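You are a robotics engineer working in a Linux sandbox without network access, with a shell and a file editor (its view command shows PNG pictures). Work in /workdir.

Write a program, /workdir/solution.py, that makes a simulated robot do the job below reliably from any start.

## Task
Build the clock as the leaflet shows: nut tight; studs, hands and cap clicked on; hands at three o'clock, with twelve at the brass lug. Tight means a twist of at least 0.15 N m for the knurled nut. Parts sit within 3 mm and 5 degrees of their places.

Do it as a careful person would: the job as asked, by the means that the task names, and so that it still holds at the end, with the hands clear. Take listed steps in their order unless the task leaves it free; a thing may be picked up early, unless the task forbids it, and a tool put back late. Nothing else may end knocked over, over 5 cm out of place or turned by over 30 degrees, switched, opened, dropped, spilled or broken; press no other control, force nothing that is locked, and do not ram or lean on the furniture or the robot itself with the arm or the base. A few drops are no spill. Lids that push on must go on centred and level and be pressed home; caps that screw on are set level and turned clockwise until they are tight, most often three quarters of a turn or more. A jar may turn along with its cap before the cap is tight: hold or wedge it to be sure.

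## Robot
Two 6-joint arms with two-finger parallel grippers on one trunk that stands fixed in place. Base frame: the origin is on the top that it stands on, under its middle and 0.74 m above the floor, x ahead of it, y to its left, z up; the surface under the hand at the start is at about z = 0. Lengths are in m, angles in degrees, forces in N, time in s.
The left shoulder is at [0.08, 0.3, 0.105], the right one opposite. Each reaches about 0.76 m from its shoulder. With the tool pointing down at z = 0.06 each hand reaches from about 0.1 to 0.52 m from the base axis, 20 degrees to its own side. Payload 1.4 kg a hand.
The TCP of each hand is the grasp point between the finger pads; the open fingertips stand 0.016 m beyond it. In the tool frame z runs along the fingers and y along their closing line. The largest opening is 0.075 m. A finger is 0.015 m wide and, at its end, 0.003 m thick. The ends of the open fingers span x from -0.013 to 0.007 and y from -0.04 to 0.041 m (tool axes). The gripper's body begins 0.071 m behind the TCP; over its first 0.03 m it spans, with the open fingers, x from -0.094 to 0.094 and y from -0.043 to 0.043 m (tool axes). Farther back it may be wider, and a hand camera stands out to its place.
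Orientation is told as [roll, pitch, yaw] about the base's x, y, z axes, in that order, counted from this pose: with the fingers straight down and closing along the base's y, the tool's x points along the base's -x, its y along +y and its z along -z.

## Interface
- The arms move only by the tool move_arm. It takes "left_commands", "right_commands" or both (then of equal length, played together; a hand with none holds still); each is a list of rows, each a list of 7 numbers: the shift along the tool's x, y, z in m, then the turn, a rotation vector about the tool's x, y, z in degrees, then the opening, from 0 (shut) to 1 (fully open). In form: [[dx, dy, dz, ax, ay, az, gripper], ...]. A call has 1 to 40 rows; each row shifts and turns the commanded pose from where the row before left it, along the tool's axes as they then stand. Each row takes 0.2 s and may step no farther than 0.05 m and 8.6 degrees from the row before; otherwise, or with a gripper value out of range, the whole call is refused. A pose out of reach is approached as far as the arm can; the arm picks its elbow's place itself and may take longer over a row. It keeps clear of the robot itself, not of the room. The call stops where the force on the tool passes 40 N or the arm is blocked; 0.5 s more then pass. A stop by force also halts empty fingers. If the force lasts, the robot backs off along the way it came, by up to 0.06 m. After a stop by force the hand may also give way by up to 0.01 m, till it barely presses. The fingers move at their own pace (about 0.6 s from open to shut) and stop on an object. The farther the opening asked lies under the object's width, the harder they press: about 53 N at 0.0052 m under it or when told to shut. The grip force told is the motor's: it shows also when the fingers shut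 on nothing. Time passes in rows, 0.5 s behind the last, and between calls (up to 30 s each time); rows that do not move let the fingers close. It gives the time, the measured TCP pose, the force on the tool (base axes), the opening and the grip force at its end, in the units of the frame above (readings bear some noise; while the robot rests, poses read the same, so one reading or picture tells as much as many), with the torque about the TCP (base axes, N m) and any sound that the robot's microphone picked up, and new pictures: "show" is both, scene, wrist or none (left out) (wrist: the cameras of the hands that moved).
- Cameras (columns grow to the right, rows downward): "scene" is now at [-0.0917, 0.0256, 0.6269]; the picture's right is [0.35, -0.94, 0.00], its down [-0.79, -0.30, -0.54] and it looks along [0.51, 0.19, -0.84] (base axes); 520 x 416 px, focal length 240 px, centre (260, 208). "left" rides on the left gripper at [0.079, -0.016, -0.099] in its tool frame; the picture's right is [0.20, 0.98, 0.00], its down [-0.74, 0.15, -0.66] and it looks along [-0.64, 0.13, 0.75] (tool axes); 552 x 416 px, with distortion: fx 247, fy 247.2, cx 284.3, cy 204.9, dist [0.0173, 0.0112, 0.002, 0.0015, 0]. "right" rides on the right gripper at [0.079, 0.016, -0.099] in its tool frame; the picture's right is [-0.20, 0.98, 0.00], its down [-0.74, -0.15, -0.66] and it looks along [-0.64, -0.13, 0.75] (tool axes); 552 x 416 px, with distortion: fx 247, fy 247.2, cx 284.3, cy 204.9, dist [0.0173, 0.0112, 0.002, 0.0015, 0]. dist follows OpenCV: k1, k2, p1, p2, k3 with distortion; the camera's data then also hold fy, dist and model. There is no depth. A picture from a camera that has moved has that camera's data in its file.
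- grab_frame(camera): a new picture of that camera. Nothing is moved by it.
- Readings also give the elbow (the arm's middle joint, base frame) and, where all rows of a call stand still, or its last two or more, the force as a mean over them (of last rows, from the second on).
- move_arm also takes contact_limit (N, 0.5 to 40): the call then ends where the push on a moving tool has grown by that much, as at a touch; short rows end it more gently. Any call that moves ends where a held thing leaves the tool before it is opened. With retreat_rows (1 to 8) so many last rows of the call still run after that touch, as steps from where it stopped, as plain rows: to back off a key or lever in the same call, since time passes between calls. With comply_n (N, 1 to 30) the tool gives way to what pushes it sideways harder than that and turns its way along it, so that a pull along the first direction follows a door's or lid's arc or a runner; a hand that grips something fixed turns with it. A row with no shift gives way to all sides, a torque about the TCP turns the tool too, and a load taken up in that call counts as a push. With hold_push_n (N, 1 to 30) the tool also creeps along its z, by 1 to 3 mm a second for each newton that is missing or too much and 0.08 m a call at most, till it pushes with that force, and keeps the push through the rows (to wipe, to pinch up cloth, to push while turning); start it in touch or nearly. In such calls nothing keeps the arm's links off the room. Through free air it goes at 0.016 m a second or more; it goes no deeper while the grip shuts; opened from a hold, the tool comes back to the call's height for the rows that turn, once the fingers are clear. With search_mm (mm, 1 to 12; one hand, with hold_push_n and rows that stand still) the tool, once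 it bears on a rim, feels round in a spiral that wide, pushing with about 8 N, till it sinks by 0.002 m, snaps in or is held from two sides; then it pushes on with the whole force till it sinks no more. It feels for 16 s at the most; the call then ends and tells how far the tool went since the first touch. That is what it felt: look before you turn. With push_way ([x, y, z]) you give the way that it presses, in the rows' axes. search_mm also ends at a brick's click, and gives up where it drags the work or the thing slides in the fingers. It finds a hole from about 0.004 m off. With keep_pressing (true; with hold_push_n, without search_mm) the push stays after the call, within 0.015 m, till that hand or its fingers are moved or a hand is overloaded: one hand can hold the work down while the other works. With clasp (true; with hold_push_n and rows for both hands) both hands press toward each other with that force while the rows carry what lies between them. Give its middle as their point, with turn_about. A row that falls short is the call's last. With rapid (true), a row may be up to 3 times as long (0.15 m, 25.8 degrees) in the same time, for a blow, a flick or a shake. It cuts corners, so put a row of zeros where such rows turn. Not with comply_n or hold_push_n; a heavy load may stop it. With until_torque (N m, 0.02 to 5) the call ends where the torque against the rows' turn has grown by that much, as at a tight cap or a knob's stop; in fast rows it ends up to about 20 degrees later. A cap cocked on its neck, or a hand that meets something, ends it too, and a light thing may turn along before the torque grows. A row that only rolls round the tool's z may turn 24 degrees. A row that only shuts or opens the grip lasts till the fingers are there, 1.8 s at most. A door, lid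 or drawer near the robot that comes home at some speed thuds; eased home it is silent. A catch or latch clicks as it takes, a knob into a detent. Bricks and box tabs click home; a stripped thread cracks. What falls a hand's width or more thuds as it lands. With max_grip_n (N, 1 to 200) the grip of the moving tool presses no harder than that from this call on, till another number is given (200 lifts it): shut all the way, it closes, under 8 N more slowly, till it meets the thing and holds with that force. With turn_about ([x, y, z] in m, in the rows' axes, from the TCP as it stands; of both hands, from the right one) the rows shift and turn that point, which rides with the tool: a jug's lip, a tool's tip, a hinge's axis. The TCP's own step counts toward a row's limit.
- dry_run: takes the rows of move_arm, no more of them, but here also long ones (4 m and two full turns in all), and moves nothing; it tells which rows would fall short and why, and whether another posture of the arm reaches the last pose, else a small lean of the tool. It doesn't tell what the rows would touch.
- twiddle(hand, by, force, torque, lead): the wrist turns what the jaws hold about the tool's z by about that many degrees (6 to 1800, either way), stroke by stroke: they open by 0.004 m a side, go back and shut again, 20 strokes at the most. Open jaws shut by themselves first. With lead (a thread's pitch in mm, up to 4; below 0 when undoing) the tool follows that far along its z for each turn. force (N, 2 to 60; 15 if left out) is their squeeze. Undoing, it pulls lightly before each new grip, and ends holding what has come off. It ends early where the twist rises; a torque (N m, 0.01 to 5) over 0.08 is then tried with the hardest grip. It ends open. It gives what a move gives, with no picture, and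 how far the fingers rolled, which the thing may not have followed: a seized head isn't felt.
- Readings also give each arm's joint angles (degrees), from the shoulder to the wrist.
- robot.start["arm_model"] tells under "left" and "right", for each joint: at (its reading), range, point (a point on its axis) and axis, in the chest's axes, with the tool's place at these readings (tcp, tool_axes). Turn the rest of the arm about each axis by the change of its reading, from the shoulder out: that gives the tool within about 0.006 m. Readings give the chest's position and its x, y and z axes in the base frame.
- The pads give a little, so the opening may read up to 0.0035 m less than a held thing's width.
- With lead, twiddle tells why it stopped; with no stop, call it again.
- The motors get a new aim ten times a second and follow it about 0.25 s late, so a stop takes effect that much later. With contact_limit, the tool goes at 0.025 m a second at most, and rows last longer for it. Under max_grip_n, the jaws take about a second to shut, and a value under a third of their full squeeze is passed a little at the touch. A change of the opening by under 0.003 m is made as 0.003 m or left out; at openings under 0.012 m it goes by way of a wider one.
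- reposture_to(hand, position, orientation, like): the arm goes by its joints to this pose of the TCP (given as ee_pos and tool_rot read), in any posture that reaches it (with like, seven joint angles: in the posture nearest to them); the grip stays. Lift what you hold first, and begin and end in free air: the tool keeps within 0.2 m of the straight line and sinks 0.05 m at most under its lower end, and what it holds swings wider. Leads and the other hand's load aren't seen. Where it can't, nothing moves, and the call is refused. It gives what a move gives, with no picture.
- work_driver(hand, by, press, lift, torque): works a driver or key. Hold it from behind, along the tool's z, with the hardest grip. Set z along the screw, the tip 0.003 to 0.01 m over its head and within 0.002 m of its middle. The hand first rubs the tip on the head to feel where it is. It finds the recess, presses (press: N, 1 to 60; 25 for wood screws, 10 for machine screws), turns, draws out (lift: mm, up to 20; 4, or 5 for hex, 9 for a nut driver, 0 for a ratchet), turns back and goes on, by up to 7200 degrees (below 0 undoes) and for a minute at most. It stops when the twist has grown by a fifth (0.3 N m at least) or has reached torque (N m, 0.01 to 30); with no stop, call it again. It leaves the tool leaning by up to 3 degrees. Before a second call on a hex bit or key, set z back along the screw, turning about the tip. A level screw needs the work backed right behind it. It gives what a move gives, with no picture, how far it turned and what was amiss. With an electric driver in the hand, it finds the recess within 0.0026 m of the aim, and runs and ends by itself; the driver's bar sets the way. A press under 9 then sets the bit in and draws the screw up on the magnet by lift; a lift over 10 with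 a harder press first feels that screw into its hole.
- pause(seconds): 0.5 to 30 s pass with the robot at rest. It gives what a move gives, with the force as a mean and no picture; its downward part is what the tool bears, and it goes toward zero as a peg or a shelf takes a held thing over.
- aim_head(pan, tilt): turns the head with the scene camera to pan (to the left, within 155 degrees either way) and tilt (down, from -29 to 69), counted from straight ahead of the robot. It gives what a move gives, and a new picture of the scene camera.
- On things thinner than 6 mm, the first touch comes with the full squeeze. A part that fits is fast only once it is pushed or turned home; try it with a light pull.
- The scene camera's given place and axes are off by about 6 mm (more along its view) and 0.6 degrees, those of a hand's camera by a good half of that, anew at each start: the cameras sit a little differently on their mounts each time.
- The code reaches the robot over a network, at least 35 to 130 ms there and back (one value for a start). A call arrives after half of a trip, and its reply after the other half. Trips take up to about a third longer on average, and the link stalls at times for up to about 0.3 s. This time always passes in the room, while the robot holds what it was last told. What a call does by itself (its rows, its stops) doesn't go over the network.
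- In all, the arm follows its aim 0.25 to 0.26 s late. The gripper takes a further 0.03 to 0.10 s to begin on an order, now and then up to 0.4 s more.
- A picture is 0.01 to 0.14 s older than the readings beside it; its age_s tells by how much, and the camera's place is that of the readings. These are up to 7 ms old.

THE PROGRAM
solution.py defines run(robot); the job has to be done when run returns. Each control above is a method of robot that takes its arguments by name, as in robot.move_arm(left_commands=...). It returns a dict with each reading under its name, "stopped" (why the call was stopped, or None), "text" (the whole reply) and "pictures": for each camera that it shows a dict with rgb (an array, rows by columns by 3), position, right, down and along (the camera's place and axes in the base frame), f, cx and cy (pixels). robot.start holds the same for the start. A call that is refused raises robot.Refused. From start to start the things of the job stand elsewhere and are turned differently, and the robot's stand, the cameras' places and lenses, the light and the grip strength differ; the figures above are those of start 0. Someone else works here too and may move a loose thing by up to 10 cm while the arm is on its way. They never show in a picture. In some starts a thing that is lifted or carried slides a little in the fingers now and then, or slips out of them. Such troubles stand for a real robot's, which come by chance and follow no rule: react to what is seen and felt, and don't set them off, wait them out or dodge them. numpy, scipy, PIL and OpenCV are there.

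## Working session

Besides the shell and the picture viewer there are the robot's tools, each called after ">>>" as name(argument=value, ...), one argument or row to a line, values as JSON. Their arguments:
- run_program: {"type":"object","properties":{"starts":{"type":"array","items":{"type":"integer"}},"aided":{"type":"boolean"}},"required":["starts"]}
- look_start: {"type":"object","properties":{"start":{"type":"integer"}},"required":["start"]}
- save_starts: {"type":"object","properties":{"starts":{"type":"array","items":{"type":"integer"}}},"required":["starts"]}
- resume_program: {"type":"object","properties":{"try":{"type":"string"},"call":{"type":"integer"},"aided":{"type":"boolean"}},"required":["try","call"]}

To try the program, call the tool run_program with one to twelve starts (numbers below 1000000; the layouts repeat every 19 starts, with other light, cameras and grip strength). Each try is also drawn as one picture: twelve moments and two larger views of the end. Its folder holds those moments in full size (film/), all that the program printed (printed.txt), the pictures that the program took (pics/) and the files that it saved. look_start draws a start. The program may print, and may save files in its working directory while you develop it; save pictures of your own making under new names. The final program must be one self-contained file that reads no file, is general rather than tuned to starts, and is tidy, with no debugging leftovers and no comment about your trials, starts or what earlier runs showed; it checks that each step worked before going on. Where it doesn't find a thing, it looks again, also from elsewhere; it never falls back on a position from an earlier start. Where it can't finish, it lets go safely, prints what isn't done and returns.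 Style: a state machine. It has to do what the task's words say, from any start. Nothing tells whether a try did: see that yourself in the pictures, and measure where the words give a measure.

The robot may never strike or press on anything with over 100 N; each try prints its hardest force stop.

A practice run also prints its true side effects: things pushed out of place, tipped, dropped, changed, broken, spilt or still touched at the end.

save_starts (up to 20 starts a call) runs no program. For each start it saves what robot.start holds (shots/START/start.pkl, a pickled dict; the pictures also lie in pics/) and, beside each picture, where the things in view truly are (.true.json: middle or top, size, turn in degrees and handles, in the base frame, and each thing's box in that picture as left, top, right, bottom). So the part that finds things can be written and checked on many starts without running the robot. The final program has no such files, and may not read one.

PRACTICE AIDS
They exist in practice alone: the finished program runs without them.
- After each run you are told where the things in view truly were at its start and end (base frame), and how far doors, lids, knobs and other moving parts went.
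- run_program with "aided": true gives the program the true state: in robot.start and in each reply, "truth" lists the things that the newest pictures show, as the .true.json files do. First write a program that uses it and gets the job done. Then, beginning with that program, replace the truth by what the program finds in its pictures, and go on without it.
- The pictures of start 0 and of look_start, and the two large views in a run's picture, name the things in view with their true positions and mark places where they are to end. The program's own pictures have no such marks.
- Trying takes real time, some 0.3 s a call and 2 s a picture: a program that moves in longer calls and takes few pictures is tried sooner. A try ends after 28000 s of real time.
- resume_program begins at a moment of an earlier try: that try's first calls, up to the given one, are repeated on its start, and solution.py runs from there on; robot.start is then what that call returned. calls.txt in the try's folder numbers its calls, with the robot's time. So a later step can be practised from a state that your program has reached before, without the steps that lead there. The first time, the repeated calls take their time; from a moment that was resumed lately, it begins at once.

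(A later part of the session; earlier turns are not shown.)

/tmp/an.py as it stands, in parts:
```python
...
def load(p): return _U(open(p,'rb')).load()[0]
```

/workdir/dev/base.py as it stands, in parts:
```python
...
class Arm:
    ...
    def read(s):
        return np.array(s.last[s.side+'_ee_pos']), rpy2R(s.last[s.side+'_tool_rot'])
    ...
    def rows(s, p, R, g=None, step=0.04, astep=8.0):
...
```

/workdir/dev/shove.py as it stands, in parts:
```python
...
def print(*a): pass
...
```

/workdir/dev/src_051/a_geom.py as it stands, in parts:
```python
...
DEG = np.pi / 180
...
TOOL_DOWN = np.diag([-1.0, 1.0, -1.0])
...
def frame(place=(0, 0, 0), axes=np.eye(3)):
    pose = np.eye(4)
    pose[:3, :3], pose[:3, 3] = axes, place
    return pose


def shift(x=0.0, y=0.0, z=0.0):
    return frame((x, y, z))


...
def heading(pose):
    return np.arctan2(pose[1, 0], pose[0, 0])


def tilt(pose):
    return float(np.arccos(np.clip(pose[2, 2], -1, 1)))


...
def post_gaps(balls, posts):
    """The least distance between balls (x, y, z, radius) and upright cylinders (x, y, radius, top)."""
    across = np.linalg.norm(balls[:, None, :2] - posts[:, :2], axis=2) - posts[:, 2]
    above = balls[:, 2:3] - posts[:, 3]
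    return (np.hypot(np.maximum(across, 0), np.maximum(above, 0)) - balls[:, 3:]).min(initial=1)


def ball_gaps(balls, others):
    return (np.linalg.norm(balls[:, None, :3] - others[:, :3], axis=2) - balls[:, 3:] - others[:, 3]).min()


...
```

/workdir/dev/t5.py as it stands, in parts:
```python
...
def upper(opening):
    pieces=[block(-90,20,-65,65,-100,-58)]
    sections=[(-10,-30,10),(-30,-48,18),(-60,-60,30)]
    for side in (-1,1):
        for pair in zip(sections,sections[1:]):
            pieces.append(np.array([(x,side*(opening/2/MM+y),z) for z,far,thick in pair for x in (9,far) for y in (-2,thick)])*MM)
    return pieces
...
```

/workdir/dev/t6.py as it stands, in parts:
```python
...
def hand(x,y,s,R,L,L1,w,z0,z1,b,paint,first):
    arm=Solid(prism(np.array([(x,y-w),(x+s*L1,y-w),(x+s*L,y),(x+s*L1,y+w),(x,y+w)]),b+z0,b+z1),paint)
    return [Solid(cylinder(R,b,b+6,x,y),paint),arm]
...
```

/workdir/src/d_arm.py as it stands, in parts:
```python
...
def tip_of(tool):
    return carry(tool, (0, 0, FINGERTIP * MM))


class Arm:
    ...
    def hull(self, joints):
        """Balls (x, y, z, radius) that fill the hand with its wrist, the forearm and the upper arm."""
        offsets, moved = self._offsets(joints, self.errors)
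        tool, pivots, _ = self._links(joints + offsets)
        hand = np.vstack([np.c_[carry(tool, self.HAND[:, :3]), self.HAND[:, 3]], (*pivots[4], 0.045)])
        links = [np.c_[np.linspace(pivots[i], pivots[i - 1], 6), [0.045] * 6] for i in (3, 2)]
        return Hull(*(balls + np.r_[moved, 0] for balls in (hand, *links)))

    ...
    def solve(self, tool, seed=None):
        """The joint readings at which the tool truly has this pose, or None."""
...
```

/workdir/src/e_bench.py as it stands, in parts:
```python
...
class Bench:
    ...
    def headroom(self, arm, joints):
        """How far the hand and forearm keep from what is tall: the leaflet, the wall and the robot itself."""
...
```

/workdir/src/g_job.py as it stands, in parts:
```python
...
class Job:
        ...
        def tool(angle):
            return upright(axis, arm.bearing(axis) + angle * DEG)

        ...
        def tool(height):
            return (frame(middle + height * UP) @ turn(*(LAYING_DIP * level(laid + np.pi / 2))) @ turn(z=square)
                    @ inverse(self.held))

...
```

```bash
cd /workdir && sed -n 330,640p src/g_job.py
```

```text
            miss = (self.arm.tool @ self.held - self.target)[:2, 3] - spot
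            picture, case, slid = self.sight()
            if slid and self.part.probe:
                self.pin_down(picture, ledges[0])
            seen = case.pose @ seat
            caught = (self.arm.tool @ self.held - seen)[:2, 3]
            log('  caught', caught / MM, 'spot', spot / MM, 'miss', miss / MM, 'aim', aim / MM)
            for place, share in ((caught, 0.75), (spot, 0.2)):
                odds *= 1 - share * np.exp(-0.5 * (np.linalg.norm(spots - place, axis=1) / (0.45 * MM)) ** 2)
            seen[2, 3] = self.target[2, 3]
            self.aim_at(seen, 0.5)
            aim, gain = np.clip(aim - gain * miss, -9 * MM, 9 * MM), 0.45
        raise Setback('the %s does not go on' % self.name)

    def passes(self, ledge, offset):
        """Come down gently on a ledge from above; tells whether the part has gone past it."""
        self.arm.glide(self.above_seat(ledge + 7, offset), pace=0.01, rest=0)
        for depth in (5, 8, 11):
            self.arm.glide(self.above_seat(ledge - depth, offset), pace=0.003, rest=0)
            log('  peck', ledge, 'h', self.height() - ledge, 'at', (self.arm.tool @ self.held - self.target)[:2, 3] / MM, self.arm.reply['left_force'])
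            if self.height() < ledge - min(3.0, 0.4 * ledge):
                return True
            if self.height() > ledge - 0.8 and self.arm.borne > 2:
                break
        return False

    # -- making parts fast

    def let_go(self):
        self.arm.glide(self.above_seat(-3 - min(0, self.part.hold)), pace=0.003)
        log('  seated', self.height())
        self.release((self.part.width + 12) * MM)
        return State.INSPECT

    def tighten(self):
        """Run the nut down stroke by stroke, with the fingertips just clear of the washer, and twist it tight."""
        arm, axis = self.arm, self.target[:3, 3] + 3 * MM * UP

        def tool(angle):
            return upright(axis, arm.bearing(axis) + angle * DEG)

        def roll():
            return wrap(heading(arm.tool @ frame(axes=TOOL_DOWN)) - arm.bearing(axis)) / DEG

        def wind_back():
            arm.glide(arm.tool, rest=0)
            arm.set_grip(0.036)
            arm.glide(*map(tool, np.linspace(roll(), 100, 14)[1:]), rest=0)
            arm.settle(tool(100), MM)

        if self.held is None:
            arm.set_grip(0.036)
            self.rig.travel(arm, shift(z=0.035) @ tool(0))
            arm.lower(tool(0), within=MM)
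        else:
            arm.glide(self.above_seat(3), pace=0.003)
            log('  nut at', self.height())
        self.held = None
        wind_back()
        if not arm.touch(shift(z=-0.002) @ tool(100), 0.016):
            raise Setback('the fingers do not feel the face beside the nut')
        axis[2] = tip_of(arm.tool)[2] + 5 * MM
        log('  axis', axis / MM)
        arm.glide(shift(z=0.002) @ tool(100), pace=0.005, rest=0)
        arm.settle(tool(100), MM)
        friction = [0.0]
        for _ in range(20):
            arm.set_grip(0, squeeze=GENTLE_SQUEEZE)
            log_arm(arm, 'nut grip')
            if not arm.holds(self.width):
                axis[2] += MM * np.sign(arm.opening - self.width)
            elif arm.glide(*map(tool, np.linspace(100, -95, 26)[1:]), push=2.5, until_torque=0.2,
                           max_grip_n=FULL_SQUEEZE):
                friction.append(arm.twist)
                log_arm(arm, 'stroke')
            else:
                for angle in np.arange(roll() - 2, max(roll() - 45, -112), -3):
                    arm.glide(tool(angle))
                    log_arm(arm, 'twist')
                    if arm.twist - np.median(friction) > 0.27:
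                        self.release(0.04)
                        return State.INSPECT
            wind_back()
        raise Setback('the nut does not get tight')

    def push_home(self, tool, forces):
        """Press harder and harder until a click is heard."""
        for force in forces:
            self.arm.glide(tool, push=force, pace=0.005)
            log('  push', force, (tip_of(self.arm.tool) - tip_of(tool)) / MM, self.arm.reply['left_force'], self.arm.clicked)
            if self.arm.clicked:
                return True
        return False

    def point_hand(self):
        """Turn a hand that sits loose on its spindle until it points right: once it has clicked on, it is fast."""
        arm = self.arm
        for _ in range(6):
            self.aim_at(self.sight()[1].pose @ self.part.seat)
            off = difference(self.target, arm.tool @ self.held)
            log('  pointing', off / POSE_UNITS)
            if abs(off[5]) < 1.2 * DEG:
                return State.SNAP
            tool = self.above_seat(self.height(), (arm.tool @ self.held - self.target)[:2, 3])
            arm.correct(tool)
            arm.glide(tool, pace=0.003)
        raise Setback('the %s does not point where it should' % self.name)

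    def snap(self):
        offset = (self.arm.tool @ self.held - self.target)[:2, 3]
        tool, self.held = self.above_seat(0, offset), None
        clicked = self.push_home(tool, (8, 13, 18, 22))
        self.release((self.part.width + 14) * MM, 0.02)
        return State.INSPECT if clicked else State.PRESS

    def press(self):
        arm = self.arm
        top = self.target[:3, 3] + 2 * middle_of(self.name)
        tool = upright(top + MM * UP, heading(arm.tool @ frame(axes=TOOL_DOWN)))
        arm.set_grip(0.0095 if self.name in HANDS else 0)
        arm.lower(shift(z=0.005) @ tool, (6,))
        clicked = self.push_home(tool, (10, 20, 26, 31, 35))
        arm.glide(shift(z=0.015) @ tool)
        if not clicked:
            raise Setback('the %s does not click on' % self.name)
        return State.INSPECT

    # -- the face

    def lift_face(self):
        rig = self.rig
        arm, side, yaw, dip, laid = rig.plan_face(len(self.setbacks))
        self.arm, self.width, face = arm, 8 * MM, rig.places['face']
        rig.park(rig.other(arm))
        arm.set_grip(0.032, wait=False)
        rig.travel(arm, shift(z=0.07) @ rim_pinch(face, yaw, dip, side) @ shift(z=-0.035), 0.03)
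        offsets = np.array(list(product(range(-16, 17, 8), range(-16, 17, 8), (-6, 0, 6)))) * MM
        fit = recognise(arm.look(), FACE, [frame(offset) @ face for offset in offsets], UNSURE, 6)
        log('face by holder', fit.quality, fit.count, difference(face, fit.pose) / POSE_UNITS)
        if fit.quality < 0.42:
            raise Setback('the face is not where it lay')
        pinch = rim_pinch(fit.pose, yaw, dip, side)
        arm.glide(pinch @ shift(z=-0.035), rest=0)
        arm.correct(pinch @ shift(z=-0.035))
        arm.glide(pinch, pace=0.008)
        log('at rim', difference(pinch, arm.tool) / POSE_UNITS)
        if norm(difference(pinch, arm.tool)[:3]) > 0.008:
            arm.glide(pinch @ shift(z=-0.035), pace=0.008)
            raise Setback('the fingers do not get to the rim of the face')
        raised = rim_raised(fit.pose, yaw, dip, side)
        arm.glide(shift(z=0.008) @ pinch, rest=0)
        arm.set_grip(0.018, wait=False)
        arm.glide(raised, pace=0.004)
        arm.set_grip(0)
        arm.glide(shift(z=0.06) @ raised, pace=0.008)
        log_arm(arm, 'lifted')
        if not arm.holds(self.width):
            raise Setback('the fingers did not close on the face')
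        self.held = inverse(sideways((0, 0, 0), yaw, 0, side)) @ frame(0.069 * level(yaw) - 0.004 * UP, face[:3, :3])
        self.target = laid
        arm.load = (1.4, self.held[:3, 3])
        del rig.places['face']
        return State.LAY_FACE

    def lay_face(self):
        rig, arm, laid = self.rig, self.arm, self.target
        watcher, middle = rig.other(arm), rig.case[:3, 3]
        side = np.sign(arm.tool[2, 1])
        square = heading(sideways((0, 0, 0), laid, 0, side) @ self.held)

        def tool(height):
            return (frame(middle + height * UP) @ turn(*(LAYING_DIP * level(laid + np.pi / 2))) @ turn(z=square)
                    @ inverse(self.held))

        rig.travel(arm, tool(0.09), 0.04)
        watcher.set_grip(FULL_OPENING, wait=False)
        rig.travel(watcher, rig.watching(watcher, middle), 0.075)
        spread, reach = UNSURE, 30
        for height in (0.072, 0.066, 0.06, 0.056, LAYING_HEIGHT):
            fit = fit_face(watcher.look(), arm.tool @ self.held, spread, reach)
            log('face held', difference(arm.tool @ self.held, fit.pose) / POSE_UNITS, pp(inverse(rig.case) @ fit.pose))
            if fit.quality < 0.5:
                raise Setback('the face is not to be seen in the fingers')
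            self.held, spread, reach = inverse(arm.tool) @ fit.pose, [2, 2, 1, 1, 1, 2] * POSE_UNITS, 6
            twist = wrap(heading(rig.case) - heading(fit.pose), np.pi / 2)
            square = heading(fit.pose) + twist * (abs(twist) < 7 * DEG)
            if height > LAYING_HEIGHT:
                arm.lower(tool(height), (10, 4) if height > 0.07 else (0,))
        arm.glide(tool(LAYING_HEIGHT), pace=0.003)
        log('laid', pp(inverse(rig.case) @ arm.tool @ self.held))
        self.release_face()
        rig.park(arm)
        return State.CHECK_FACE

    def release_face(self):
        arm = self.arm
        arm.load, self.held = (0.0, np.zeros(3)), None
        arm.set_grip(0.03)
        arm.glide(arm.tool @ shift(z=-0.035), pace=0.005)
        arm.rise(0.06)

    def check_face(self):
        rig = self.rig
        rig.places.pop('face', None)
        for picture in rig.views(rig.case[:3, 3], 0.1, (0, 60)):
            fit = max((fit_face(picture, rig.case @ at(0, 0, height), UNSURE, 20, 45) for height in (RIM, PIN_TOP)),
                      key=lambda each: each.quality)
            log('face lies', pp(inverse(rig.case) @ fit.pose))
            if fit.quality > 0.5:
                rig.places['face'] = fit.pose
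                if fit.pose[2, 3] < (RIM + 4) * MM:
                    del rig.places['face']
                    rig.fitted.append('face')
                    return State.CHOOSE
        raise Setback('the face has not gone down over the pins')

    def nudge_face(self):
        """Push a face that hangs on the spindle or the pins by its rim, to the middle and round, so that it drops."""
        rig, face = self.rig, self.rig.places['face']
        yaw = np.arctan2(*(face - rig.case)[1::-1, 3])
        turned = wrap(heading(rig.case) - heading(face), np.pi / 2)
        middle = np.r_[rig.case[:2, 3], carry(face, 0.085 * level(yaw - heading(face)))[2] + 2 * MM]
        outside = middle + 0.1 * level(yaw)
        way = [outside + 0.03 * UP, outside, middle + 0.088 * level(yaw), middle + 0.085 * level(yaw + 1.5 * turned)]
        self.arm, (above, beside, *pushes) = rig.plan_push(way, yaw)
        log('nudge', self.arm.side, yaw / DEG, turned / DEG, (face - rig.case)[:2, 3] / MM)
        rig.park(rig.other(self.arm))
        self.arm.set_grip(0, wait=False)
        rig.travel(self.arm, above)
        self.arm.lower(beside, within=MM)
        self.arm.glide(*pushes, pace=0.002)
        log_arm(self.arm, 'pushed')
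        self.arm.glide(beside, above, pace=0.008)
        return State.CHECK_FACE

    # -- checking

    def inspect(self):
        rig, arm = self.rig, self.arm
        arm.set_grip(0.05, wait=False)
        arm.rise(0.09 - tip_of(arm.tool)[2])
        for picture in chain([arm.look()], rig.views(self.target[:3, 3], 0.1, (60, -60))):
            off = rig.see_seated(picture, self.name)
            if off is not None and norm(off[:2]) < 2.5 * MM and abs(off[5]) * (self.name in POINTED) < 4 * DEG:
                rig.places.pop(self.name, None)
                rig.fitted.append(self.name)
                return State.CHOOSE
        raise Setback('the %s does not sit at its place' % self.name)

    # -- when things go wrong

    def back_off(self):
        """Open the fingers and take them out of the way."""
        if tilt(self.arm.tool) < 130 * DEG:
            self.release_face()
        else:
            self.release(max(self.arm.opening, self.width) + 0.012, 0.045)

    def recover(self):
        rig, arm, name = self.rig, self.arm, self.name
        log_arm(arm, 'recover')
        if len(self.setbacks) > 11:
            return State.GIVE_UP
        if name is None:
            return State.SURVEY
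        if self.held is not None and arm.holds(self.width):
            rig.places.pop(name, None)
            arm.rise(0.045)
            if name == 'face':
                return State.LAY_FACE
            if not self.righting:
                self.target = rig.handover_place(arm, name, inverse(self.held))
            return State.SET_ON if self.target is None else State.HAND_OVER
        if self.held is not None:
            self.whereabouts = tip_of(arm.tool)
        log_loss(self)
        self.back_off()
        if self.part.stock is not None:
            return State.SEARCH
        if name == 'face' and name in rig.places and norm((rig.places[name] - rig.case)[:2, 3]) < 0.01:
            return State.NUDGE_FACE
        self.likely = rig.scan(PANS[(len(self.setbacks) - 1) % len(PANS)])
        return State.FIND

    def give_up(self):
        """Put down what is held, and leave the clock as it is."""
        rig, arm = self.rig, self.arm
        if self.held is None or not arm.holds(self.width):
            self.back_off()
        elif self.name == 'face':
            tool = frame(rig.places['stand'][:3, 3] + STAND_TOP * MM * UP - (arm.tool @ self.held)[:3, 3]) @ arm.tool
            rig.travel(arm, shift(z=0.03) @ tool, 0.04)
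            arm.touch(shift(z=0.02) @ tool, 0.03)
            self.release_face()
        else:
            arm.rise(0.045)
            self.put_down(frame(next(rig.free_spots(self.name)), (arm.tool @ self.held)[:3, :3]))
        return State.FINISH

    def finish(self):
        for arm in (self.rig.left, self.rig.right):
            self.rig.park(arm)
        return State.END


def run(robot):
    Job(robot).run()
```

```bash
cd /workdir && ls runs/056_start120 | head -40; sed -n 140,205p runs/056_start120/calls.txt | cut -c1-260; grep -n "" runs/056_start120/log.txt | tail -90 | cut -c1-240
```

```text
calls.txt
ck_0_SURVEY.pkl
ck_104_SET_ON.pkl
ck_110_CHOOSE.pkl
ck_110_PICK.pkl
ck_128_HAND_OVER.pkl
ck_128_SET_ON.pkl
ck_135_EXAMINE.pkl
ck_135_PICK.pkl
ck_137_RECOVER.pkl
ck_141_SEARCH.pkl
ck_145_EXAMINE.pkl
ck_145_PICK.pkl
ck_155_RECOVER.pkl
ck_159_RECOVER.pkl
ck_163_RECOVER.pkl
ck_167_RECOVER.pkl
ck_171_RECOVER.pkl
ck_175_RECOVER.pkl
ck_179_RECOVER.pkl
ck_183_RECOVER.pkl
ck_187_RECOVER.pkl
ck_191_RECOVER.pkl
ck_195_GIVE_UP.pkl
ck_195_RECOVER.pkl
ck_198_FINISH.pkl
ck_25_CHOOSE.pkl
ck_25_PICK.pkl
ck_3_CALIBRATE.pkl
ck_45_HAND_OVER.pkl
ck_53_EXAMINE.pkl
ck_53_PICK.pkl
ck_56_RECOVER.pkl
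ck_60_SEARCH.pkl
ck_64_EXAMINE.pkl
ck_64_PICK.pkl
ck_80_HAND_OVER.pkl
ck_87_EXAMINE.pkl
ck_87_PICK.pkl
film
140 231.9 s move_arm
141 233.1 s move_arm
142 234.8 s move_arm
143 234.9 s grab_frame
144 237.5 s move_arm
145 237.6 s grab_frame
146 241.0 s move_arm
147 241.1 s grab_frame
148 242.3 s move_arm
149 243.8 s move_arm
150 244.6 s move_arm
151 244.7 s grab_frame
152 246.0 s move_arm
153 246.8 s move_arm
154 246.9 s grab_frame
155 249.9 s move_arm
156 250.0 s grab_frame
157 250.9 s move_arm
158 252.3 s move_arm
159 253.3 s move_arm
160 253.4 s grab_frame
161 254.2 s move_arm
162 255.6 s move_arm
163 256.5 s move_arm
164 256.6 s grab_frame
165 257.4 s move_arm
166 258.6 s move_arm
167 259.4 s move_arm
168 259.5 s grab_frame
169 260.3 s move_arm
170 261.8 s move_arm
171 262.6 s move_arm
172 262.7 s grab_frame
173 263.5 s move_arm
174 265.1 s move_arm
175 265.9 s move_arm
176 266.1 s grab_frame
177 267.0 s move_arm
178 268.2 s move_arm
179 269.1 s move_arm
180 269.2 s grab_frame
181 270.2 s move_arm
182 271.4 s move_arm
183 272.2 s move_arm
184 272.4 s grab_frame
185 273.2 s move_arm
186 274.4 s move_arm
187 275.2 s move_arm
188 275.3 s grab_frame
189 276.2 s move_arm
190 277.4 s move_arm
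191 278.2 s move_arm
192 278.3 s grab_frame
193 279.1 s move_arm
194 280.4 s move_arm
195 281.1 s move_arm
196 282.1 s move_arm
197 283.3 s move_arm
198 284.1 s move_arm
199 285.0 s move_arm
168:[132]    touch 4.00 6.45 [-1.2, -0.1, 6.5]
169:[132] put left tip [236.4 152.6   9.2] F [-1.2, -0.1, 6.5] T [-0.02, -0.09, 0.0] open 14.8 54.60
170:[135] SHOVED hour hand [220.  55.   0.] [  0.   0. -58.] -> [234.9 152.6   0. ] [  0.   0. -58.]
171:[135] ===== EXAMINE hour hand t=227
172:[135] ===== PICK hour hand t=227
173:[135] travel left via 0 room 0.00 height 58.00
174:[137] see hour hand 0.00 0 [ 0.   0.   0.  -0.  -3.5  0. ] T<[245. 142.   8.] -58.0 18 [-1. 17.]>
175:[137] SETBACK hour hand the hour hand is not where it lay
176:[137] ===== RECOVER hour hand t=229
177:[137] recover left tip [219.   54.5  37.3] F [0.3, -0.1, 0.8] T [-0.03, 0.03, 0.0] open 32.6 0.00
178:[138] TRUTH hour hand [([0.245, 0.142, 0.008], -58.0, 18, [-0.001, 0.017])]
179:[141] ===== SEARCH hour hand t=233
180:[141] travel left via 0 room 0.00 height 46.00
181:[143] spot hour hand [(0.8, 240.0, 150.0, 0.0), (0.65, 259.0, 121.0, 0.0)] T<[245. 142.   8.] -58.0 18 [-1. 17.]>
182:[143] travel left via 0 room 0.00 height 58.00
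183:[145] spot hour hand [(0.82, 239.0, 152.0, 0.0)] T<[245. 142.   8.] -58.0 18 [-1. 17.]>
184:[145] see hour hand 0.74 65 [ 0.31 -0.6   0.03 -0.1  -3.5   3.4 ] T<[245. 142.   8.] -58.0 18 [-1. 17.]>
185:[145] ===== EXAMINE hour hand t=238
186:[145] ===== PICK hour hand t=238
187:[145] travel left via 0 room 0.00 height 58.00
188:[147] see hour hand 0.56 58 [ 2.89 -0.79  0.19  0.01 -3.5  -0.37] T<[245. 142.   8.] -58.0 18 [-1. 17.]>
189:[148]    settle [ 0.2 -0.2  0.5]
190:[149]    touch 0.00 8.95 [-4.3, 2.8, 11.4]
191:[150]    touch 2.00 10.75 [-4.8, 4.1, 14.8]
192:[150]   ground off 12.74
193:[151] see hour hand 0.55 63 [-21.85  -0.86  -1.37   0.04  -3.5   -1.23] T<[245. 142.   8.] -58.0 18 [-1. 17.]>
194:[153]    settle [0.4 0.3 0.5]
195:[154] see hour hand 0.52 50 [ 1.47  0.18  0.1   0.01 -3.5  -0.17] T<[245. 142.   8.] -58.0 18 [-1. 17.]>
196:[155] grip left tip [227.  166.2  15.2] F [-0.1, -0.2, -0.4] T [0.01, 0.03, 0.02] open 0.0 33.20
197:[155] SETBACK hour hand the fingers did not close on the hour hand
198:[155] ===== RECOVER hour hand t=250
199:[155] recover left tip [227.  166.2  15.2] F [-0.1, -0.2, -0.4] T [0.01, 0.03, 0.02] open 0.0 33.20
200:[156] TRUTH hour hand [([0.245, 0.142, 0.008], -58.0, 18, [-0.001, 0.017])]
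201:[159]   ~ move_arm left hand out of reach, approached as far as the arm can: row 2 (row 2: the arm would meet the robot's body; short by 0.015 m and 0.0 degrees)
202:[159] SETBACK hour hand the left hand cannot reach the place
203:[159] ===== RECOVER hour hand t=253
204:[159] recover left tip [226.7 166.7  25.6] F [0.6, -0.1, -0.3] T [-0.04, -0.03, -0.02] open 28.1 0.10
205:[160] TRUTH hour hand [([0.245, 0.142, 0.008], -58.0, 18, [-0.001, 0.017])]
206:[163]   ~ move_arm left hand out of reach, approached as far as the arm can: row 1 (row 1: the arm would meet the robot's body; short by 0.015 m and 0.0 degrees)
207:[163] SETBACK hour hand the left hand cannot reach the place
208:[163] ===== RECOVER hour hand t=256
209:[163] recover left tip [226.4 166.1  25.7] F [0.7, 0.6, -0.1] T [-0.01, 0.0, 0.0] open 40.0 0.10
210:[164] TRUTH hour hand [([0.245, 0.142, 0.008], -58.0, 18, [-0.001, 0.017])]
211:[167]   ~ move_arm left hand out of reach, approached as far as the arm can: row 1 (row 1: the arm would meet the robot's body; short by 0.014 m and 0.0 degrees)
212:[167] SETBACK hour hand the left hand cannot reach the place
213:[167] ===== RECOVER hour hand t=259
214:[167] recover left tip [227.4 165.7  27. ] F [0.7, -0.2, -1.4] T [-0.02, -0.03, -0.03] open 52.2 0.10
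215:[168] TRUTH hour hand [([0.245, 0.142, 0.008], -58.0, 18, [-0.001, 0.017])]
216:[171]   ~ move_arm left hand out of reach, approached as far as the arm can: row 1 (row 1: the arm would meet the robot's body; short by 0.013 m and 0.0 degrees)
217:[171] SETBACK hour hand the left hand cannot reach the place
218:[171] ===== RECOVER hour hand t=263
219:[171] recover left tip [226.5 164.8  28.2] F [-0.4, 1.0, -1.2] T [-0.01, -0.02, 0.0] open 64.0 0.10
220:[172] TRUTH hour hand [([0.245, 0.142, 0.008], -58.0, 18, [-0.001, 0.017])]
221:[175]   ~ move_arm left hand out of reach, approached as far as the arm can: row 1 (row 1: the arm would meet the robot's body; short by 0.014 m and 0.0 degrees)
222:[175] SETBACK hour hand the left hand cannot reach the place
223:[175] ===== RECOVER hour hand t=266
224:[175] recover left tip [226.  165.   28.5] F [-0.1, -0.1, 0.1] T [0.01, 0.0, 0.02] open 75.1 0.10
225:[176] TRUTH hour hand [([0.245, 0.142, 0.008], -58.0, 18, [-0.001, 0.017])]
226:[179]   ~ move_arm left hand out of reach, approached as far as the arm can: row 1 (row 1: the arm would meet the robot's body; short by 0.015 m and 0.0 degrees)
227:[179] SETBACK hour hand the left hand cannot reach the place
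228:[179] ===== RECOVER hour hand t=269
229:[179] recover left tip [227.5 164.7  29.7] F [0.1, 0.5, -0.4] T [-0.02, -0.01, 0.03] open 75.1 0.00
230:[180] TRUTH hour hand [([0.245, 0.142, 0.008], -58.0, 18, [-0.001, 0.017])]
231:[183]   ~ move_arm left hand out of reach, approached as far as the arm can: row 1 (row 1: the arm would meet the robot's body; short by 0.014 m and 0.0 degrees)
232:[183] SETBACK hour hand the left hand cannot reach the place
233:[183] ===== RECOVER hour hand t=272
234:[183] recover left tip [227.2 163.6  30.6] F [0.8, 0.2, -0.3] T [-0.02, -0.05, -0.03] open 75.1 0.20
235:[184] TRUTH hour hand [([0.245, 0.142, 0.008], -58.0, 18, [-0.001, 0.017])]
236:[187]   ~ move_arm left hand out of reach, approached as far as the arm can: row 1 (row 1: the arm would meet the robot's body; short by 0.015 m and 0.0 degrees)
237:[187] SETBACK hour hand the left hand cannot reach the place
238:[187] ===== RECOVER hour hand t=275
239:[187] recover left tip [227.5 163.8  30.7] F [0.0, 0.8, -1.1] T [0.01, -0.02, 0.02] open 75.1 0.00
240:[188] TRUTH hour hand [([0.245, 0.142, 0.008], -58.0, 18, [-0.001, 0.017])]
241:[191]   ~ move_arm left hand out of reach, approached as far as the arm can: row 1 (row 1: the arm would meet the robot's body; short by 0.015 m and 0.0 degrees)
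242:[191] SETBACK hour hand the left hand cannot reach the place
243:[191] ===== RECOVER hour hand t=278
244:[191] recover left tip [227.6 163.8  30.7] F [0.5, 0.0, -0.5] T [0.03, -0.02, 0.02] open 75.1 0.10
245:[192] TRUTH hour hand [([0.245, 0.142, 0.008], -58.0, 18, [-0.001, 0.017])]
246:[195]   ~ move_arm left hand out of reach, approached as far as the arm can: row 1 (row 1: the arm would meet the robot's body; short by 0.016 m and 0.0 degrees)
247:[195] SETBACK hour hand the left hand cannot reach the place
248:[195] ===== RECOVER hour hand t=281
249:[195] recover left tip [227.3 163.4  30.8] F [-0.3, 0.3, -0.6] T [-0.06, 0.01, -0.01] open 75.1 0.10
250:[195] ===== GIVE_UP hour hand t=281
251:[195] RESULT hour hand FAILED ['the hour hand is not where it lay', 'the fingers did not close on the hour hand', 'the left hand cannot reach the place', 'the left hand cannot reach the place', 'the left hand cannot reach the place', 't
252:[198]   ~ move_arm left hand out of reach, approached as far as the arm can: row 1 (row 1: the arm would meet the robot's body; short by 0.014 m and 0.0 degrees)
253:[198] SETBACK hour hand the left hand cannot reach the place
254:[198] ===== FINISH hour hand t=284
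255:[198] travel left via 0 room 0.00 height 58.00
256:[199]   ~ move_arm left hand out of reach, approached as far as the arm can: row 1 (row 1: the arm would meet the robot's body; short by 0.006 m and 0.0 degrees)
257:[199] SETBACK hour hand the left hand cannot reach the place
```

```bash
cd /workdir && cat /tmp/an.py; cat dev/build.sh; cat dev/shove.py; cat dev/sub.py; cat /tmp/o.py; ls dev
```

```text
import pickle,re,numpy as np,glob
exec(''.join(open(f).read() for f in sorted(glob.glob('/workdir/src/*.py')))+"\nRESUME='';STOP=None\n"+open('/workdir/dev/rec.py').read())
class R: 
    Refused=Exception
ROBOT=R(); ROBOT.truth={}
def load(p): return _U(open(p,'rb')).load()[0]
#!/bin/bash
# usage: [RESUME=path] [STOP=expr] build.sh [extra.py...]
cd /workdir; (cat src/*.py; echo; echo "RESUME = '$RESUME'"; echo "STOP = lambda job, st: ${STOP:-False}"; cat "$@" /dev/null; cat dev/rec.py) > solution.py; python -c "import ast;ast.parse(open('/workdir/solution.py').read())"

_DONE, _SHOVED, _RNG = [], set(), np.random.default_rng()
def _tname(self): return _NAMES.get(self.name, 'hour stud')
def _choose(self):
    if 'movement' not in self.rig.places: self.rig.places['movement'] = self.likely['movement'][0]
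    self.name = next((n for n in ORDER if n not in _DONE), None); self.setbacks = []
    self.rig.left.declined, self.rig.right.declined = [], []
    _DONE.append(self.name)
    return State.FINISH if self.name is None else State.PICK
def _dump(self):
    rig, arm = self.rig, self.arm
    p = rig.case[:3, 3] + (0, 0, 0.05)
    rig.travel(arm, upright(p, arm.bearing(p))); arm.glide(upright(p - (0, 0, 0.022), arm.bearing(p))); self.release(0.04, 0.04)
def _set_on(self):
    rig, arm = self.rig, self.arm
    if self.name in _SHOVED:
        arm.look(); t = min(ROBOT.truth[_tname(self)], key=lambda t: norm(np.array(t['centre']) - tip_of(arm.tool)))
        log('RESULT', self.name, 'tilt', t['tilt'], 'setbacks', len(self.setbacks), self.setbacks); _dump(self); return State.CHOOSE
    self.target = rig.handover_place(arm, self.name, inverse(self.held))
    if self.target is None: _dump(self); return State.CHOOSE
    return State.HAND_OVER
_hand_over = Job.hand_over
def _shove(self):
    if self.name in _SHOVED: return _hand_over(self)
    _SHOVED.add(self.name)
    rig, arm = self.rig, self.arm
    outline = np.vstack([s.corners for s in PARTS[self.name].model]); options = []
    for _ in range(80):
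        moved = frame(_RNG.uniform(0.05, 0.1) * level(_RNG.uniform(-np.pi, np.pi))) @ self.target
        pts = carry(moved, outline)
        if post_gaps(np.c_[pts, np.zeros(len(pts))], np.vstack([rig.posts([self.name]), (0, 0, 0.055, 1), (*rig.places['face'][:2, 3], 0.105, 0.05)])) < 0.008: continue
        if ((abs(pts[:, 0] - 0.052) < 0.045) & (abs(abs(pts[:, 1]) - 0.3) < 0.107)).any(): continue
        for lean in (0, 10, 20, 28, -10):
            tool = moved @ inverse(self.held); tool = leaning(tool, arm.bearing(tip_of(tool)), lean * DEG)
            if rig.ease(arm, [tool, shift(z=.03) @ tool], [self.name]) > 1 and rig.headroom(arm, arm.posture(tool)) > 0.02:
                options.append((min(norm(moved[:2, 3] - (0.08, 0.3)), norm(moved[:2, 3])), tool)); break
    tool = (min(options, key=lambda o: o[0]) if _RNG.uniform() < 0.7 else options[0])[1]
    moved = tool @ self.held; self.put_down(shift(z=0.003) @ moved)
    log('SHOVED', self.name, pp(self.target), '->', pp(moved))
    self.whereabouts = self.target[:3, 3]; rig.places[self.name] = resting(self.name, self.target)
    return State.EXAMINE
def print(*a): pass
Job.choose, Job.set_on, Job.hand_over = _choose, _set_on, _shove
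def _give_up(self):
    log('RESULT', self.name, 'FAILED', self.setbacks)
    if self.held is not None and self.arm.holds(self.width) and self.arm is self.rig.left: _dump(self)
    else: self.back_off()
    if self.name in self.rig.places:
        self.rig.places['x' + self.name] = self.rig.places.pop(self.name); POSTS['x' + self.name] = [(0, 0, 12, 15)]
    return State.CHOOSE
Job.give_up = _give_up
_plan_pick, _FORCED = Bench.plan_pick, set()
def _forced(self, name):
    if name in HANDS and name in _SHOVED and name not in _FORCED and self.places[name][2, 3] < 0.005 and _JOB[0].setbacks:
        _FORCED.add(name)
        for skew, lean, along, yaw, arm in product(_RNG.permutation((36, -36, 20, -20)), _RNG.permutation((0, 12, -12, 24)), _RNG.permutation(BLADES[name][1]), (0, 180), (self.left, self.right)):
            grasp = upright((along * MM, 0, 1.8 * MM), (yaw + skew) * DEG, lean * DEG)
            if self.can_take(arm, name, self.places[name] @ grasp) and self.headroom(arm, arm.posture(self.places[name] @ grasp)) > 0.03:
                handover = self.handover_place(arm, name, squared(grasp))
                if handover is not None:
                    log('by blade FORCED', arm.side, skew, lean, along, yaw); return arm, grasp, handover
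    return _plan_pick(self, name)
_JOB = []
_job_init = Job.__init__
def _ji(self, robot): _job_init(self, robot); _JOB.append(self)
Job.__init__ = _ji
if FORCE: Bench.plan_pick = _forced
def sub(f,*pairs):
    f='/workdir/'+f; s=open(f).read()
    for a,b in zip(pairs[::2],pairs[1::2]):
        assert s.count(a)==1,(f,s.count(a),a); s=s.replace(a,b)
    open(f,'w').write(s)
def between(f,a,b,new):
    f='/workdir/'+f; s=open(f).read(); i=s.index(a); j=s.index(b,i) if b else len(s); open(f,'w').write(s[:i]+new+s[j:])
FORCE = True; ORDER = ['minute hand', 'hour hand']
base.py
board.pkl
build.sh
case.pkl
core.py
drop.py
dropm.py
drops.py
dry.py
e1.py
e2.py
e3.py
ends.py
final.py
final_047.py
final_051.py
landed.py
layouts.py
lies.py
mont.py
ov.sh
rec.py
shove.py
show.py
src_026
src_027
src_032
src_037
src_038
src_041
src_043
src_045
src_049
src_051
sub.py
t1.py
t10.py
t11.py
t12.py
t13.py
t14.py
t15.py
t16.py
t17.py
t18.py
t19.py
t2.py
t20.py
t21.py
t22.py
t23.py
t24.py
t25.py
t26.py
t27.py
t28.py
t29.py
t3.py
t30.py
t31.py
t32.py
t33.py
t34.py
t35.py
t36.py
t37.py
t38.py
t39.py
t4.py
t40.py
t41.py
t42.py
t43.py
t44.py
t45.py
t46.py
t47.py
t48.py
t5.py
t6.py
t7.py
t8.py
t9.py
tail.sh
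vis0.py
x1.py
x10.py
x2.py
x3.py
x4.py
x5.py
x6.py
x6lib.py
x7.py
x8.py
x9.py
x_settle.py
xcommon.py
xskip.py
```

```bash
cd /workdir && cat > /tmp/a1.py <<'E'
exec(open('/tmp/an.py').read())
for ck in ('145_PICK','155_RECOVER','159_RECOVER','195_RECOVER'):
    j=load('/workdir/runs/056_start120/ck_%s.pkl'%ck); rig=j.rig; arm=rig.left
    print(ck, np.degrees(arm.joints).round(1), tip_of(arm.tool).round(3), round(tilt(arm.tool)/DEG), round(heading(arm.tool@frame(axes=TOOL_DOWN))/DEG), 'head',rig.headroom(arm,arm.joints))
    h=arm.hull(arm.joints); print(' hand/upper', ball_gaps(h.hand,h.upper[1:]), 'hand/forearm', ball_gaps(h.hand[:4],h.forearm[3:]))
    print(h.hand.round(3)); print(h.forearm.round(3)); print(h.upper.round(3))
print(np.degrees(arm.limits))
j=load('/workdir/runs/056_start120/ck_155_RECOVER.pkl'); rig=j.rig; arm=rig.left
for dz in (0,.01,.02,.035,.05,.08,.12):
    q=arm.solve(shift(z=dz)@arm.tool); print(dz,np.degrees(q).round(1), rig.headroom(arm,q))
E
python /tmp/a1.py; grep -h "would meet" runs/*/log.txt | sed 's/^\[[0-9]*\] *//' | cut -c1-60 | sort | uniq -c | sort -rn | head; grep -l "would meet" runs/*/log.txt
```

```text
145_PICK [ 38.3   0.2 115.9  64.9  87.7  -0.2] [0.23 0.15 0.06] 180 -40 head 0.05392622066028248
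 hand/upper 0.05392622066028248 hand/forearm 0.1456875149935512
[[0.24 0.15 0.1  0.02]
 [0.25 0.14 0.13 0.03]
 [0.25 0.14 0.16 0.04]
 [0.28 0.12 0.16 0.04]
 [0.27 0.13 0.21 0.04]
 [0.27 0.12 0.25 0.04]
 [0.21 0.17 0.19 0.03]
 [0.17 0.21 0.18 0.03]
 [0.3  0.1  0.24 0.04]]
[[0.27 0.12 0.32 0.04]
 [0.23 0.16 0.33 0.04]
 [0.19 0.19 0.34 0.04]
 [0.15 0.22 0.35 0.04]
 [0.11 0.25 0.36 0.04]
 [0.07 0.28 0.37 0.04]]
[[0.07 0.28 0.37 0.04]
 [0.07 0.28 0.32 0.04]
 [0.07 0.28 0.27 0.04]
 [0.07 0.28 0.21 0.04]
 [0.07 0.28 0.16 0.04]
 [0.07 0.28 0.11 0.04]]
155_RECOVER [ 28.  -31.5 153.3  29.4  71.8 -24.5] [0.23 0.17 0.01] 147 -58 head 0.0050350461522659234
 hand/upper 0.020619493933775004 hand/forearm 0.1957552128973305
[[0.22 0.18 0.06 0.02]
 [0.22 0.18 0.09 0.03]
 [0.21 0.19 0.12 0.04]
 [0.23 0.17 0.13 0.04]
 [0.2  0.2  0.16 0.04]
 [0.19 0.22 0.2  0.04]
 [0.18 0.24 0.1  0.03]
 [0.16 0.28 0.07 0.03]
 [0.23 0.2  0.21 0.04]]
[[ 0.16  0.23  0.26  0.04]
 [ 0.12  0.26  0.27  0.04]
 [ 0.08  0.28  0.29  0.04]
 [ 0.04  0.3   0.3   0.04]
 [-0.01  0.33  0.32  0.04]
 [-0.05  0.35  0.34  0.04]]
[[-0.05  0.35  0.34  0.04]
 [-0.03  0.34  0.29  0.04]
 [-0.    0.32  0.24  0.04]
 [ 0.02  0.31  0.2   0.04]
 [ 0.04  0.3   0.15  0.04]
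 [ 0.07  0.28  0.11  0.04]]
159_RECOVER [ 27.9 -32.4 151.2  32.7  71.7 -24.7] [0.23 0.17 0.03] 147 -58 head 0.0048644547786334535
 hand/upper 0.017162624362926426 hand/forearm 0.19218241294159077
[[0.22 0.18 0.07 0.02]
 [0.22 0.18 0.1  0.03]
 [0.21 0.19 0.13 0.04]
 [0.23 0.17 0.14 0.04]
 [0.2  0.2  0.17 0.04]
 [0.19 0.22 0.2  0.04]
 [0.18 0.25 0.12 0.03]
 [0.16 0.28 0.08 0.03]
 [0.23 0.2  0.22 0.04]]
[[ 0.16  0.23  0.27  0.04]
 [ 0.12  0.26  0.28  0.04]
 [ 0.08  0.28  0.29  0.04]
 [ 0.03  0.3   0.31  0.04]
 [-0.01  0.33  0.32  0.04]
 [-0.05  0.35  0.33  0.04]]
[[-0.05  0.35  0.33  0.04]
 [-0.03  0.34  0.29  0.04]
 [-0.    0.32  0.24  0.04]
 [ 0.02  0.31  0.2   0.04]
 [ 0.04  0.3   0.15  0.04]
 [ 0.07  0.28  0.11  0.04]]
195_RECOVER [ 28.  -32.2 150.   33.5  71.2 -24.1] [0.23 0.16 0.03] 147 -58 head 0.006288656688348812
 hand/upper 0.017188806452265157 hand/forearm 0.1910695010484869
[[0.22 0.17 0.07 0.02]
 [0.22 0.18 0.1  0.03]
 [0.21 0.19 0.13 0.04]
 [0.23 0.17 0.15 0.04]
 [0.21 0.2  0.18 0.04]
 [0.2  0.22 0.21 0.04]
 [0.18 0.24 0.12 0.03]
 [0.16 0.28 0.09 0.03]
 [0.23 0.2  0.23 0.04]]
[[ 0.17  0.23  0.27  0.04]
 [ 0.12  0.26  0.28  0.04]
 [ 0.08  0.28  0.3   0.04]
 [ 0.04  0.3   0.31  0.04]
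 [-0.01  0.33  0.32  0.04]
 [-0.05  0.35  0.33  0.04]]
[[-0.05  0.35  0.33  0.04]
 [-0.03  0.34  0.29  0.04]
 [-0.    0.32  0.24  0.04]
 [ 0.02  0.31  0.2   0.04]
 [ 0.04  0.3   0.15  0.04]
 [ 0.07  0.28  0.11  0.04]]
[[-148.  173.]
 [ -88.  118.]
 [   2.  175.]
 [ -88.   88.]
 [   2.  178.]
 [-118.  118.]]
0 [ 28.  -31.5 153.3  29.4  71.8 -24.5] 0.0050350461522659234
0.01 [ 28.  -32.4 151.4  32.3  71.8 -24.5] 0.005035134017040033
0.02 [ 28.  -33.2 149.3  35.1  71.8 -24.5] 0.0050355406523243385
0.035 [ 28.  -34.  146.2  39.1  71.8 -24.5] 0.005036679853202372
0.05 [ 28.  -34.5 143.   42.8  71.8 -24.5] 0.005035187159077567
0.08 [ 28.  -34.8 136.3  49.7  71.8 -24.5] 0.005158579326816071
0.12 [ 28.  -33.7 126.7  58.3  71.8 -24.5] 0.02542150461494408
     45 ~ move_arm left hand out of reach, approached as far as the 
      6 ~ move_arm right hand out of reach, approached as far as the
runs/007_start15/log.txt
runs/028_start1/log.txt
runs/041_start55/log.txt
runs/049_start72/log.txt
runs/049_start78/log.txt
runs/049_start82/log.txt
runs/054_start121/log.txt
runs/055_start115/log.txt
runs/055_start118/log.txt
runs/055_start121/log.txt
runs/055_start129/log.txt
runs/056_start120/log.txt
```

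```bash
cd /workdir && ls runs/056_start120/pics | tail -30; ls runs/056_start120/film; ls runs/056_start120 | tail -8; cat dev/dry.py
```

```text
170_left.json
170_left.png
172_left.json
172_left.png
175_left.json
175_left.png
179_left.json
179_left.png
182_left.json
182_left.png
184_left.json
184_left.png
188_left.json
188_left.png
193_left.json
193_left.png
197_left.json
197_left.png
201_left.json
201_left.png
205_left.json
205_left.png
210_left.json
210_left.png
214_left.json
214_left.png
218_left.json
218_left.png
222_left.json
222_left.png
00_0s.png
01_13s.png
02_44s.png
03_65s.png
04_85s.png
05_105s.png
06_123s.png
07_149s.png
08_181s.png
09_214s.png
10_254s.png
11_285s.png
ck_87_PICK.pkl
film
film.png
log.txt
pics
printed.txt
rec.pkl
solution.py

def _dry(self):
    rig = self.rig; rng = np.random.default_rng(1); out = []
    rig.park(rig.right); rig.park(rig.left)
    for arm in (rig.left, rig.right):
        n = 0; sgn = 1 if arm is rig.left else -1
        while n < 170:
            a, r = rng.uniform(-120, 30) * DEG * sgn, rng.uniform(0.07, 0.2)
            p = arm.pivots[0] * [1, 1, 0] + r * level(a)
            if n % 3 == 2: p = np.array([rng.uniform(0.03, 0.16), rng.uniform(-0.16, 0.16), 0])
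            tool = upright(p + rng.choice([0.002, 0.037]) * UP, arm.bearing(p) + rng.uniform(-110, 110) * DEG, rng.choice([0, 0, 10, -10, 20, -20, 28]) * DEG)
            j = arm.posture(tool)
            if arm.leeway(j) < 3 * DEG: continue
            h = rig.headroom(arm, j)
            if not -0.01 < h < 0.06: continue
            n += 1
            aims = [arm.aim] + [arm.chain(q)[0] for q in (*np.linspace(arm.joints, arm.drawn_in(j) * [1, 0, 0, 0, 1, 1] + arm.joints * [0, 1, 1, 1, 0, 0], 8)[1:], )]
            up = rig.aloft(arm, tool, 0.08)
            if up is not None: aims.append(arm.chain(up)[0])
            aims.append(arm.chain(j)[0])
            rows = [[*map(float, d[:3]), *map(float, np.degrees(d[3:])), 0.43] for d in (difference(a, b) for a, b in zip(aims, aims[1:]))]
            try: t = self.robot._r.dry_run(**{arm.side + '_commands': rows})['text']
            except Exception as e: t = 'REFUSED ' + str(e)
            out.append((arm.side, j, tool, h, len(rows), t))
    pickle.dump(out, open('dry.pkl', 'wb'))
    return State.END
Job.examine = _dry
```

```bash
cd /workdir && ls runs/*/dry.pkl; cat > /tmp/a2.py <<'E'
exec(open('/tmp/an.py').read())
j=load('/workdir/runs/056_start120/ck_155_RECOVER.pkl'); rig=j.rig
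for f in glob.glob('/workdir/runs/*/dry.pkl'):
    D=pickle.load(open(f,'rb')); rows=[]
    for side,q,tool,h,n,t in D:
        arm=rig.left if side=='left' else rig.right
        H=arm.hull(q); hu=ball_gaps(H.hand,H.upper[1:])
        base=post_gaps(np.vstack([H.hand,H.forearm[:4]]),np.array([(*arm.pivots[0,:2],0.065,0.15)]))
        trunk=post_gaps(np.vstack([H.hand,H.forearm[:4]]),np.array([(0,0,0.05,1)]))
        bad=('row %d'%n) in t
        rows.append((bad,hu,base,trunk,h,'body' in t))
    R_=np.array(rows,float); print(f,len(R_),R_[:,0].sum())
    for r in sorted(rows,key=lambda r:-r[4]):
        if r[0]: print(np.round(np.array(r,float)*[1,1000,1000,1000,1000,1]))
    print(D[0][-1][:300])
    ok=R_[R_[:,0]==0]; print('ok hu',np.sort(ok[:,1])[:30]*1000); print('ok base',np.sort(ok[:,2])[:30]*1000)
E
python /tmp/a2.py | head -120
```

```text
runs/053_start118/dry.pkl
/workdir/runs/053_start118/dry.pkl 340 44.0
[ 1. 47. 41. 27. 32.  1.]
[ 1. 45. 40. 11. 28.  1.]
[ 1. 46. 47. 20. 26.  1.]
[ 1. 38. 40. 70. 25.  1.]
[ 1. 31. 29. 64. 24.  1.]
[ 1. 28. 31. 59. 24.  1.]
[ 1. 29. 27. 80. 23.  1.]
[  1.  30.  14. 189.  21.   1.]
[  1.  23.  20. 117.  21.   1.]
[ 1. 35. 32. 99. 19.  1.]
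[  1.  29.  23. 113.  19.   1.]
[ 1. 30. 28. 80. 18.  1.]
[ 1. 17. 18. 64. 14.  1.]
[ 1. 26. 13. 41. 13.  1.]
[ 1. 27.  8. 23. 12.  1.]
[ 1. 16. 14. 88. 12.  1.]
[  1.  23.   5. 199.  11.   1.]
[ 1. 32. 19. 23. 10.  1.]
[  1.  25.  11. 205.  10.   1.]
[  1.  24.  12. 186.   9.   1.]
[ 1. 27.  1. 48.  8.  1.]
[ 1. 23. 13. 91.  7.  1.]
[ 1. 16.  2. 94.  6.  1.]
[ 1. 22. -1. 76.  4.  1.]
[ 1. 15.  7. 98.  4.  1.]
[  1.  14.  10. 104.   2.   1.]
[  1.  16.   7. 104.   2.   1.]
[ 1.  5.  6. 84.  2.  1.]
[  1.  16.  -3. 199.   2.   1.]
[  1.  28.   4. 177.   2.   1.]
[  1.  18.  -4. 162.   1.   1.]
[ 1. 15. 11. 44.  0.  1.]
[  1.   8.   0. 123.  -1.   1.]
[  1.  13.   2. 105.  -2.   1.]
[ 1.  7. -5. 80. -2.  1.]
[ 1.  3.  0. 58. -3.  1.]
[  1.   8. -10. 195.  -3.   1.]
[  1.  13.   0. 111.  -4.   1.]
[  1.   5.  -5. 109.  -4.   1.]
[  1.  10. -13. 191.  -4.   1.]
[ 1. 10. -6. 24. -7.  1.]
[  1.  15.  18. -22.  -7.   1.]
[  1.   2.  -2. 134.  -7.   1.]
[  1.   4.  -3. 115.  -8.   1.]
every row is in reach
ok hu [-10.96  -7.94  -4.5   -2.81  -2.1    2.78   5.23   5.32   5.91   6.23   6.88   7.82   8.03   8.25   8.46   8.57   8.98   9.58   9.63  10.51  10.52  10.75  12.22  12.77  13.72  13.77  13.9   14.57
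  15.22  15.26]
ok base [-17.   -13.63 -10.89  -9.46  -9.06  -8.87  -7.53  -7.47  -7.27  -6.49  -5.76  -4.24  -3.6   -3.34  -2.96  -1.95  -1.63  -0.8   -0.34   0.55   1.82   2.22   2.39   2.8    2.94   2.99   3.45   3.61
   3.61   3.68]
```

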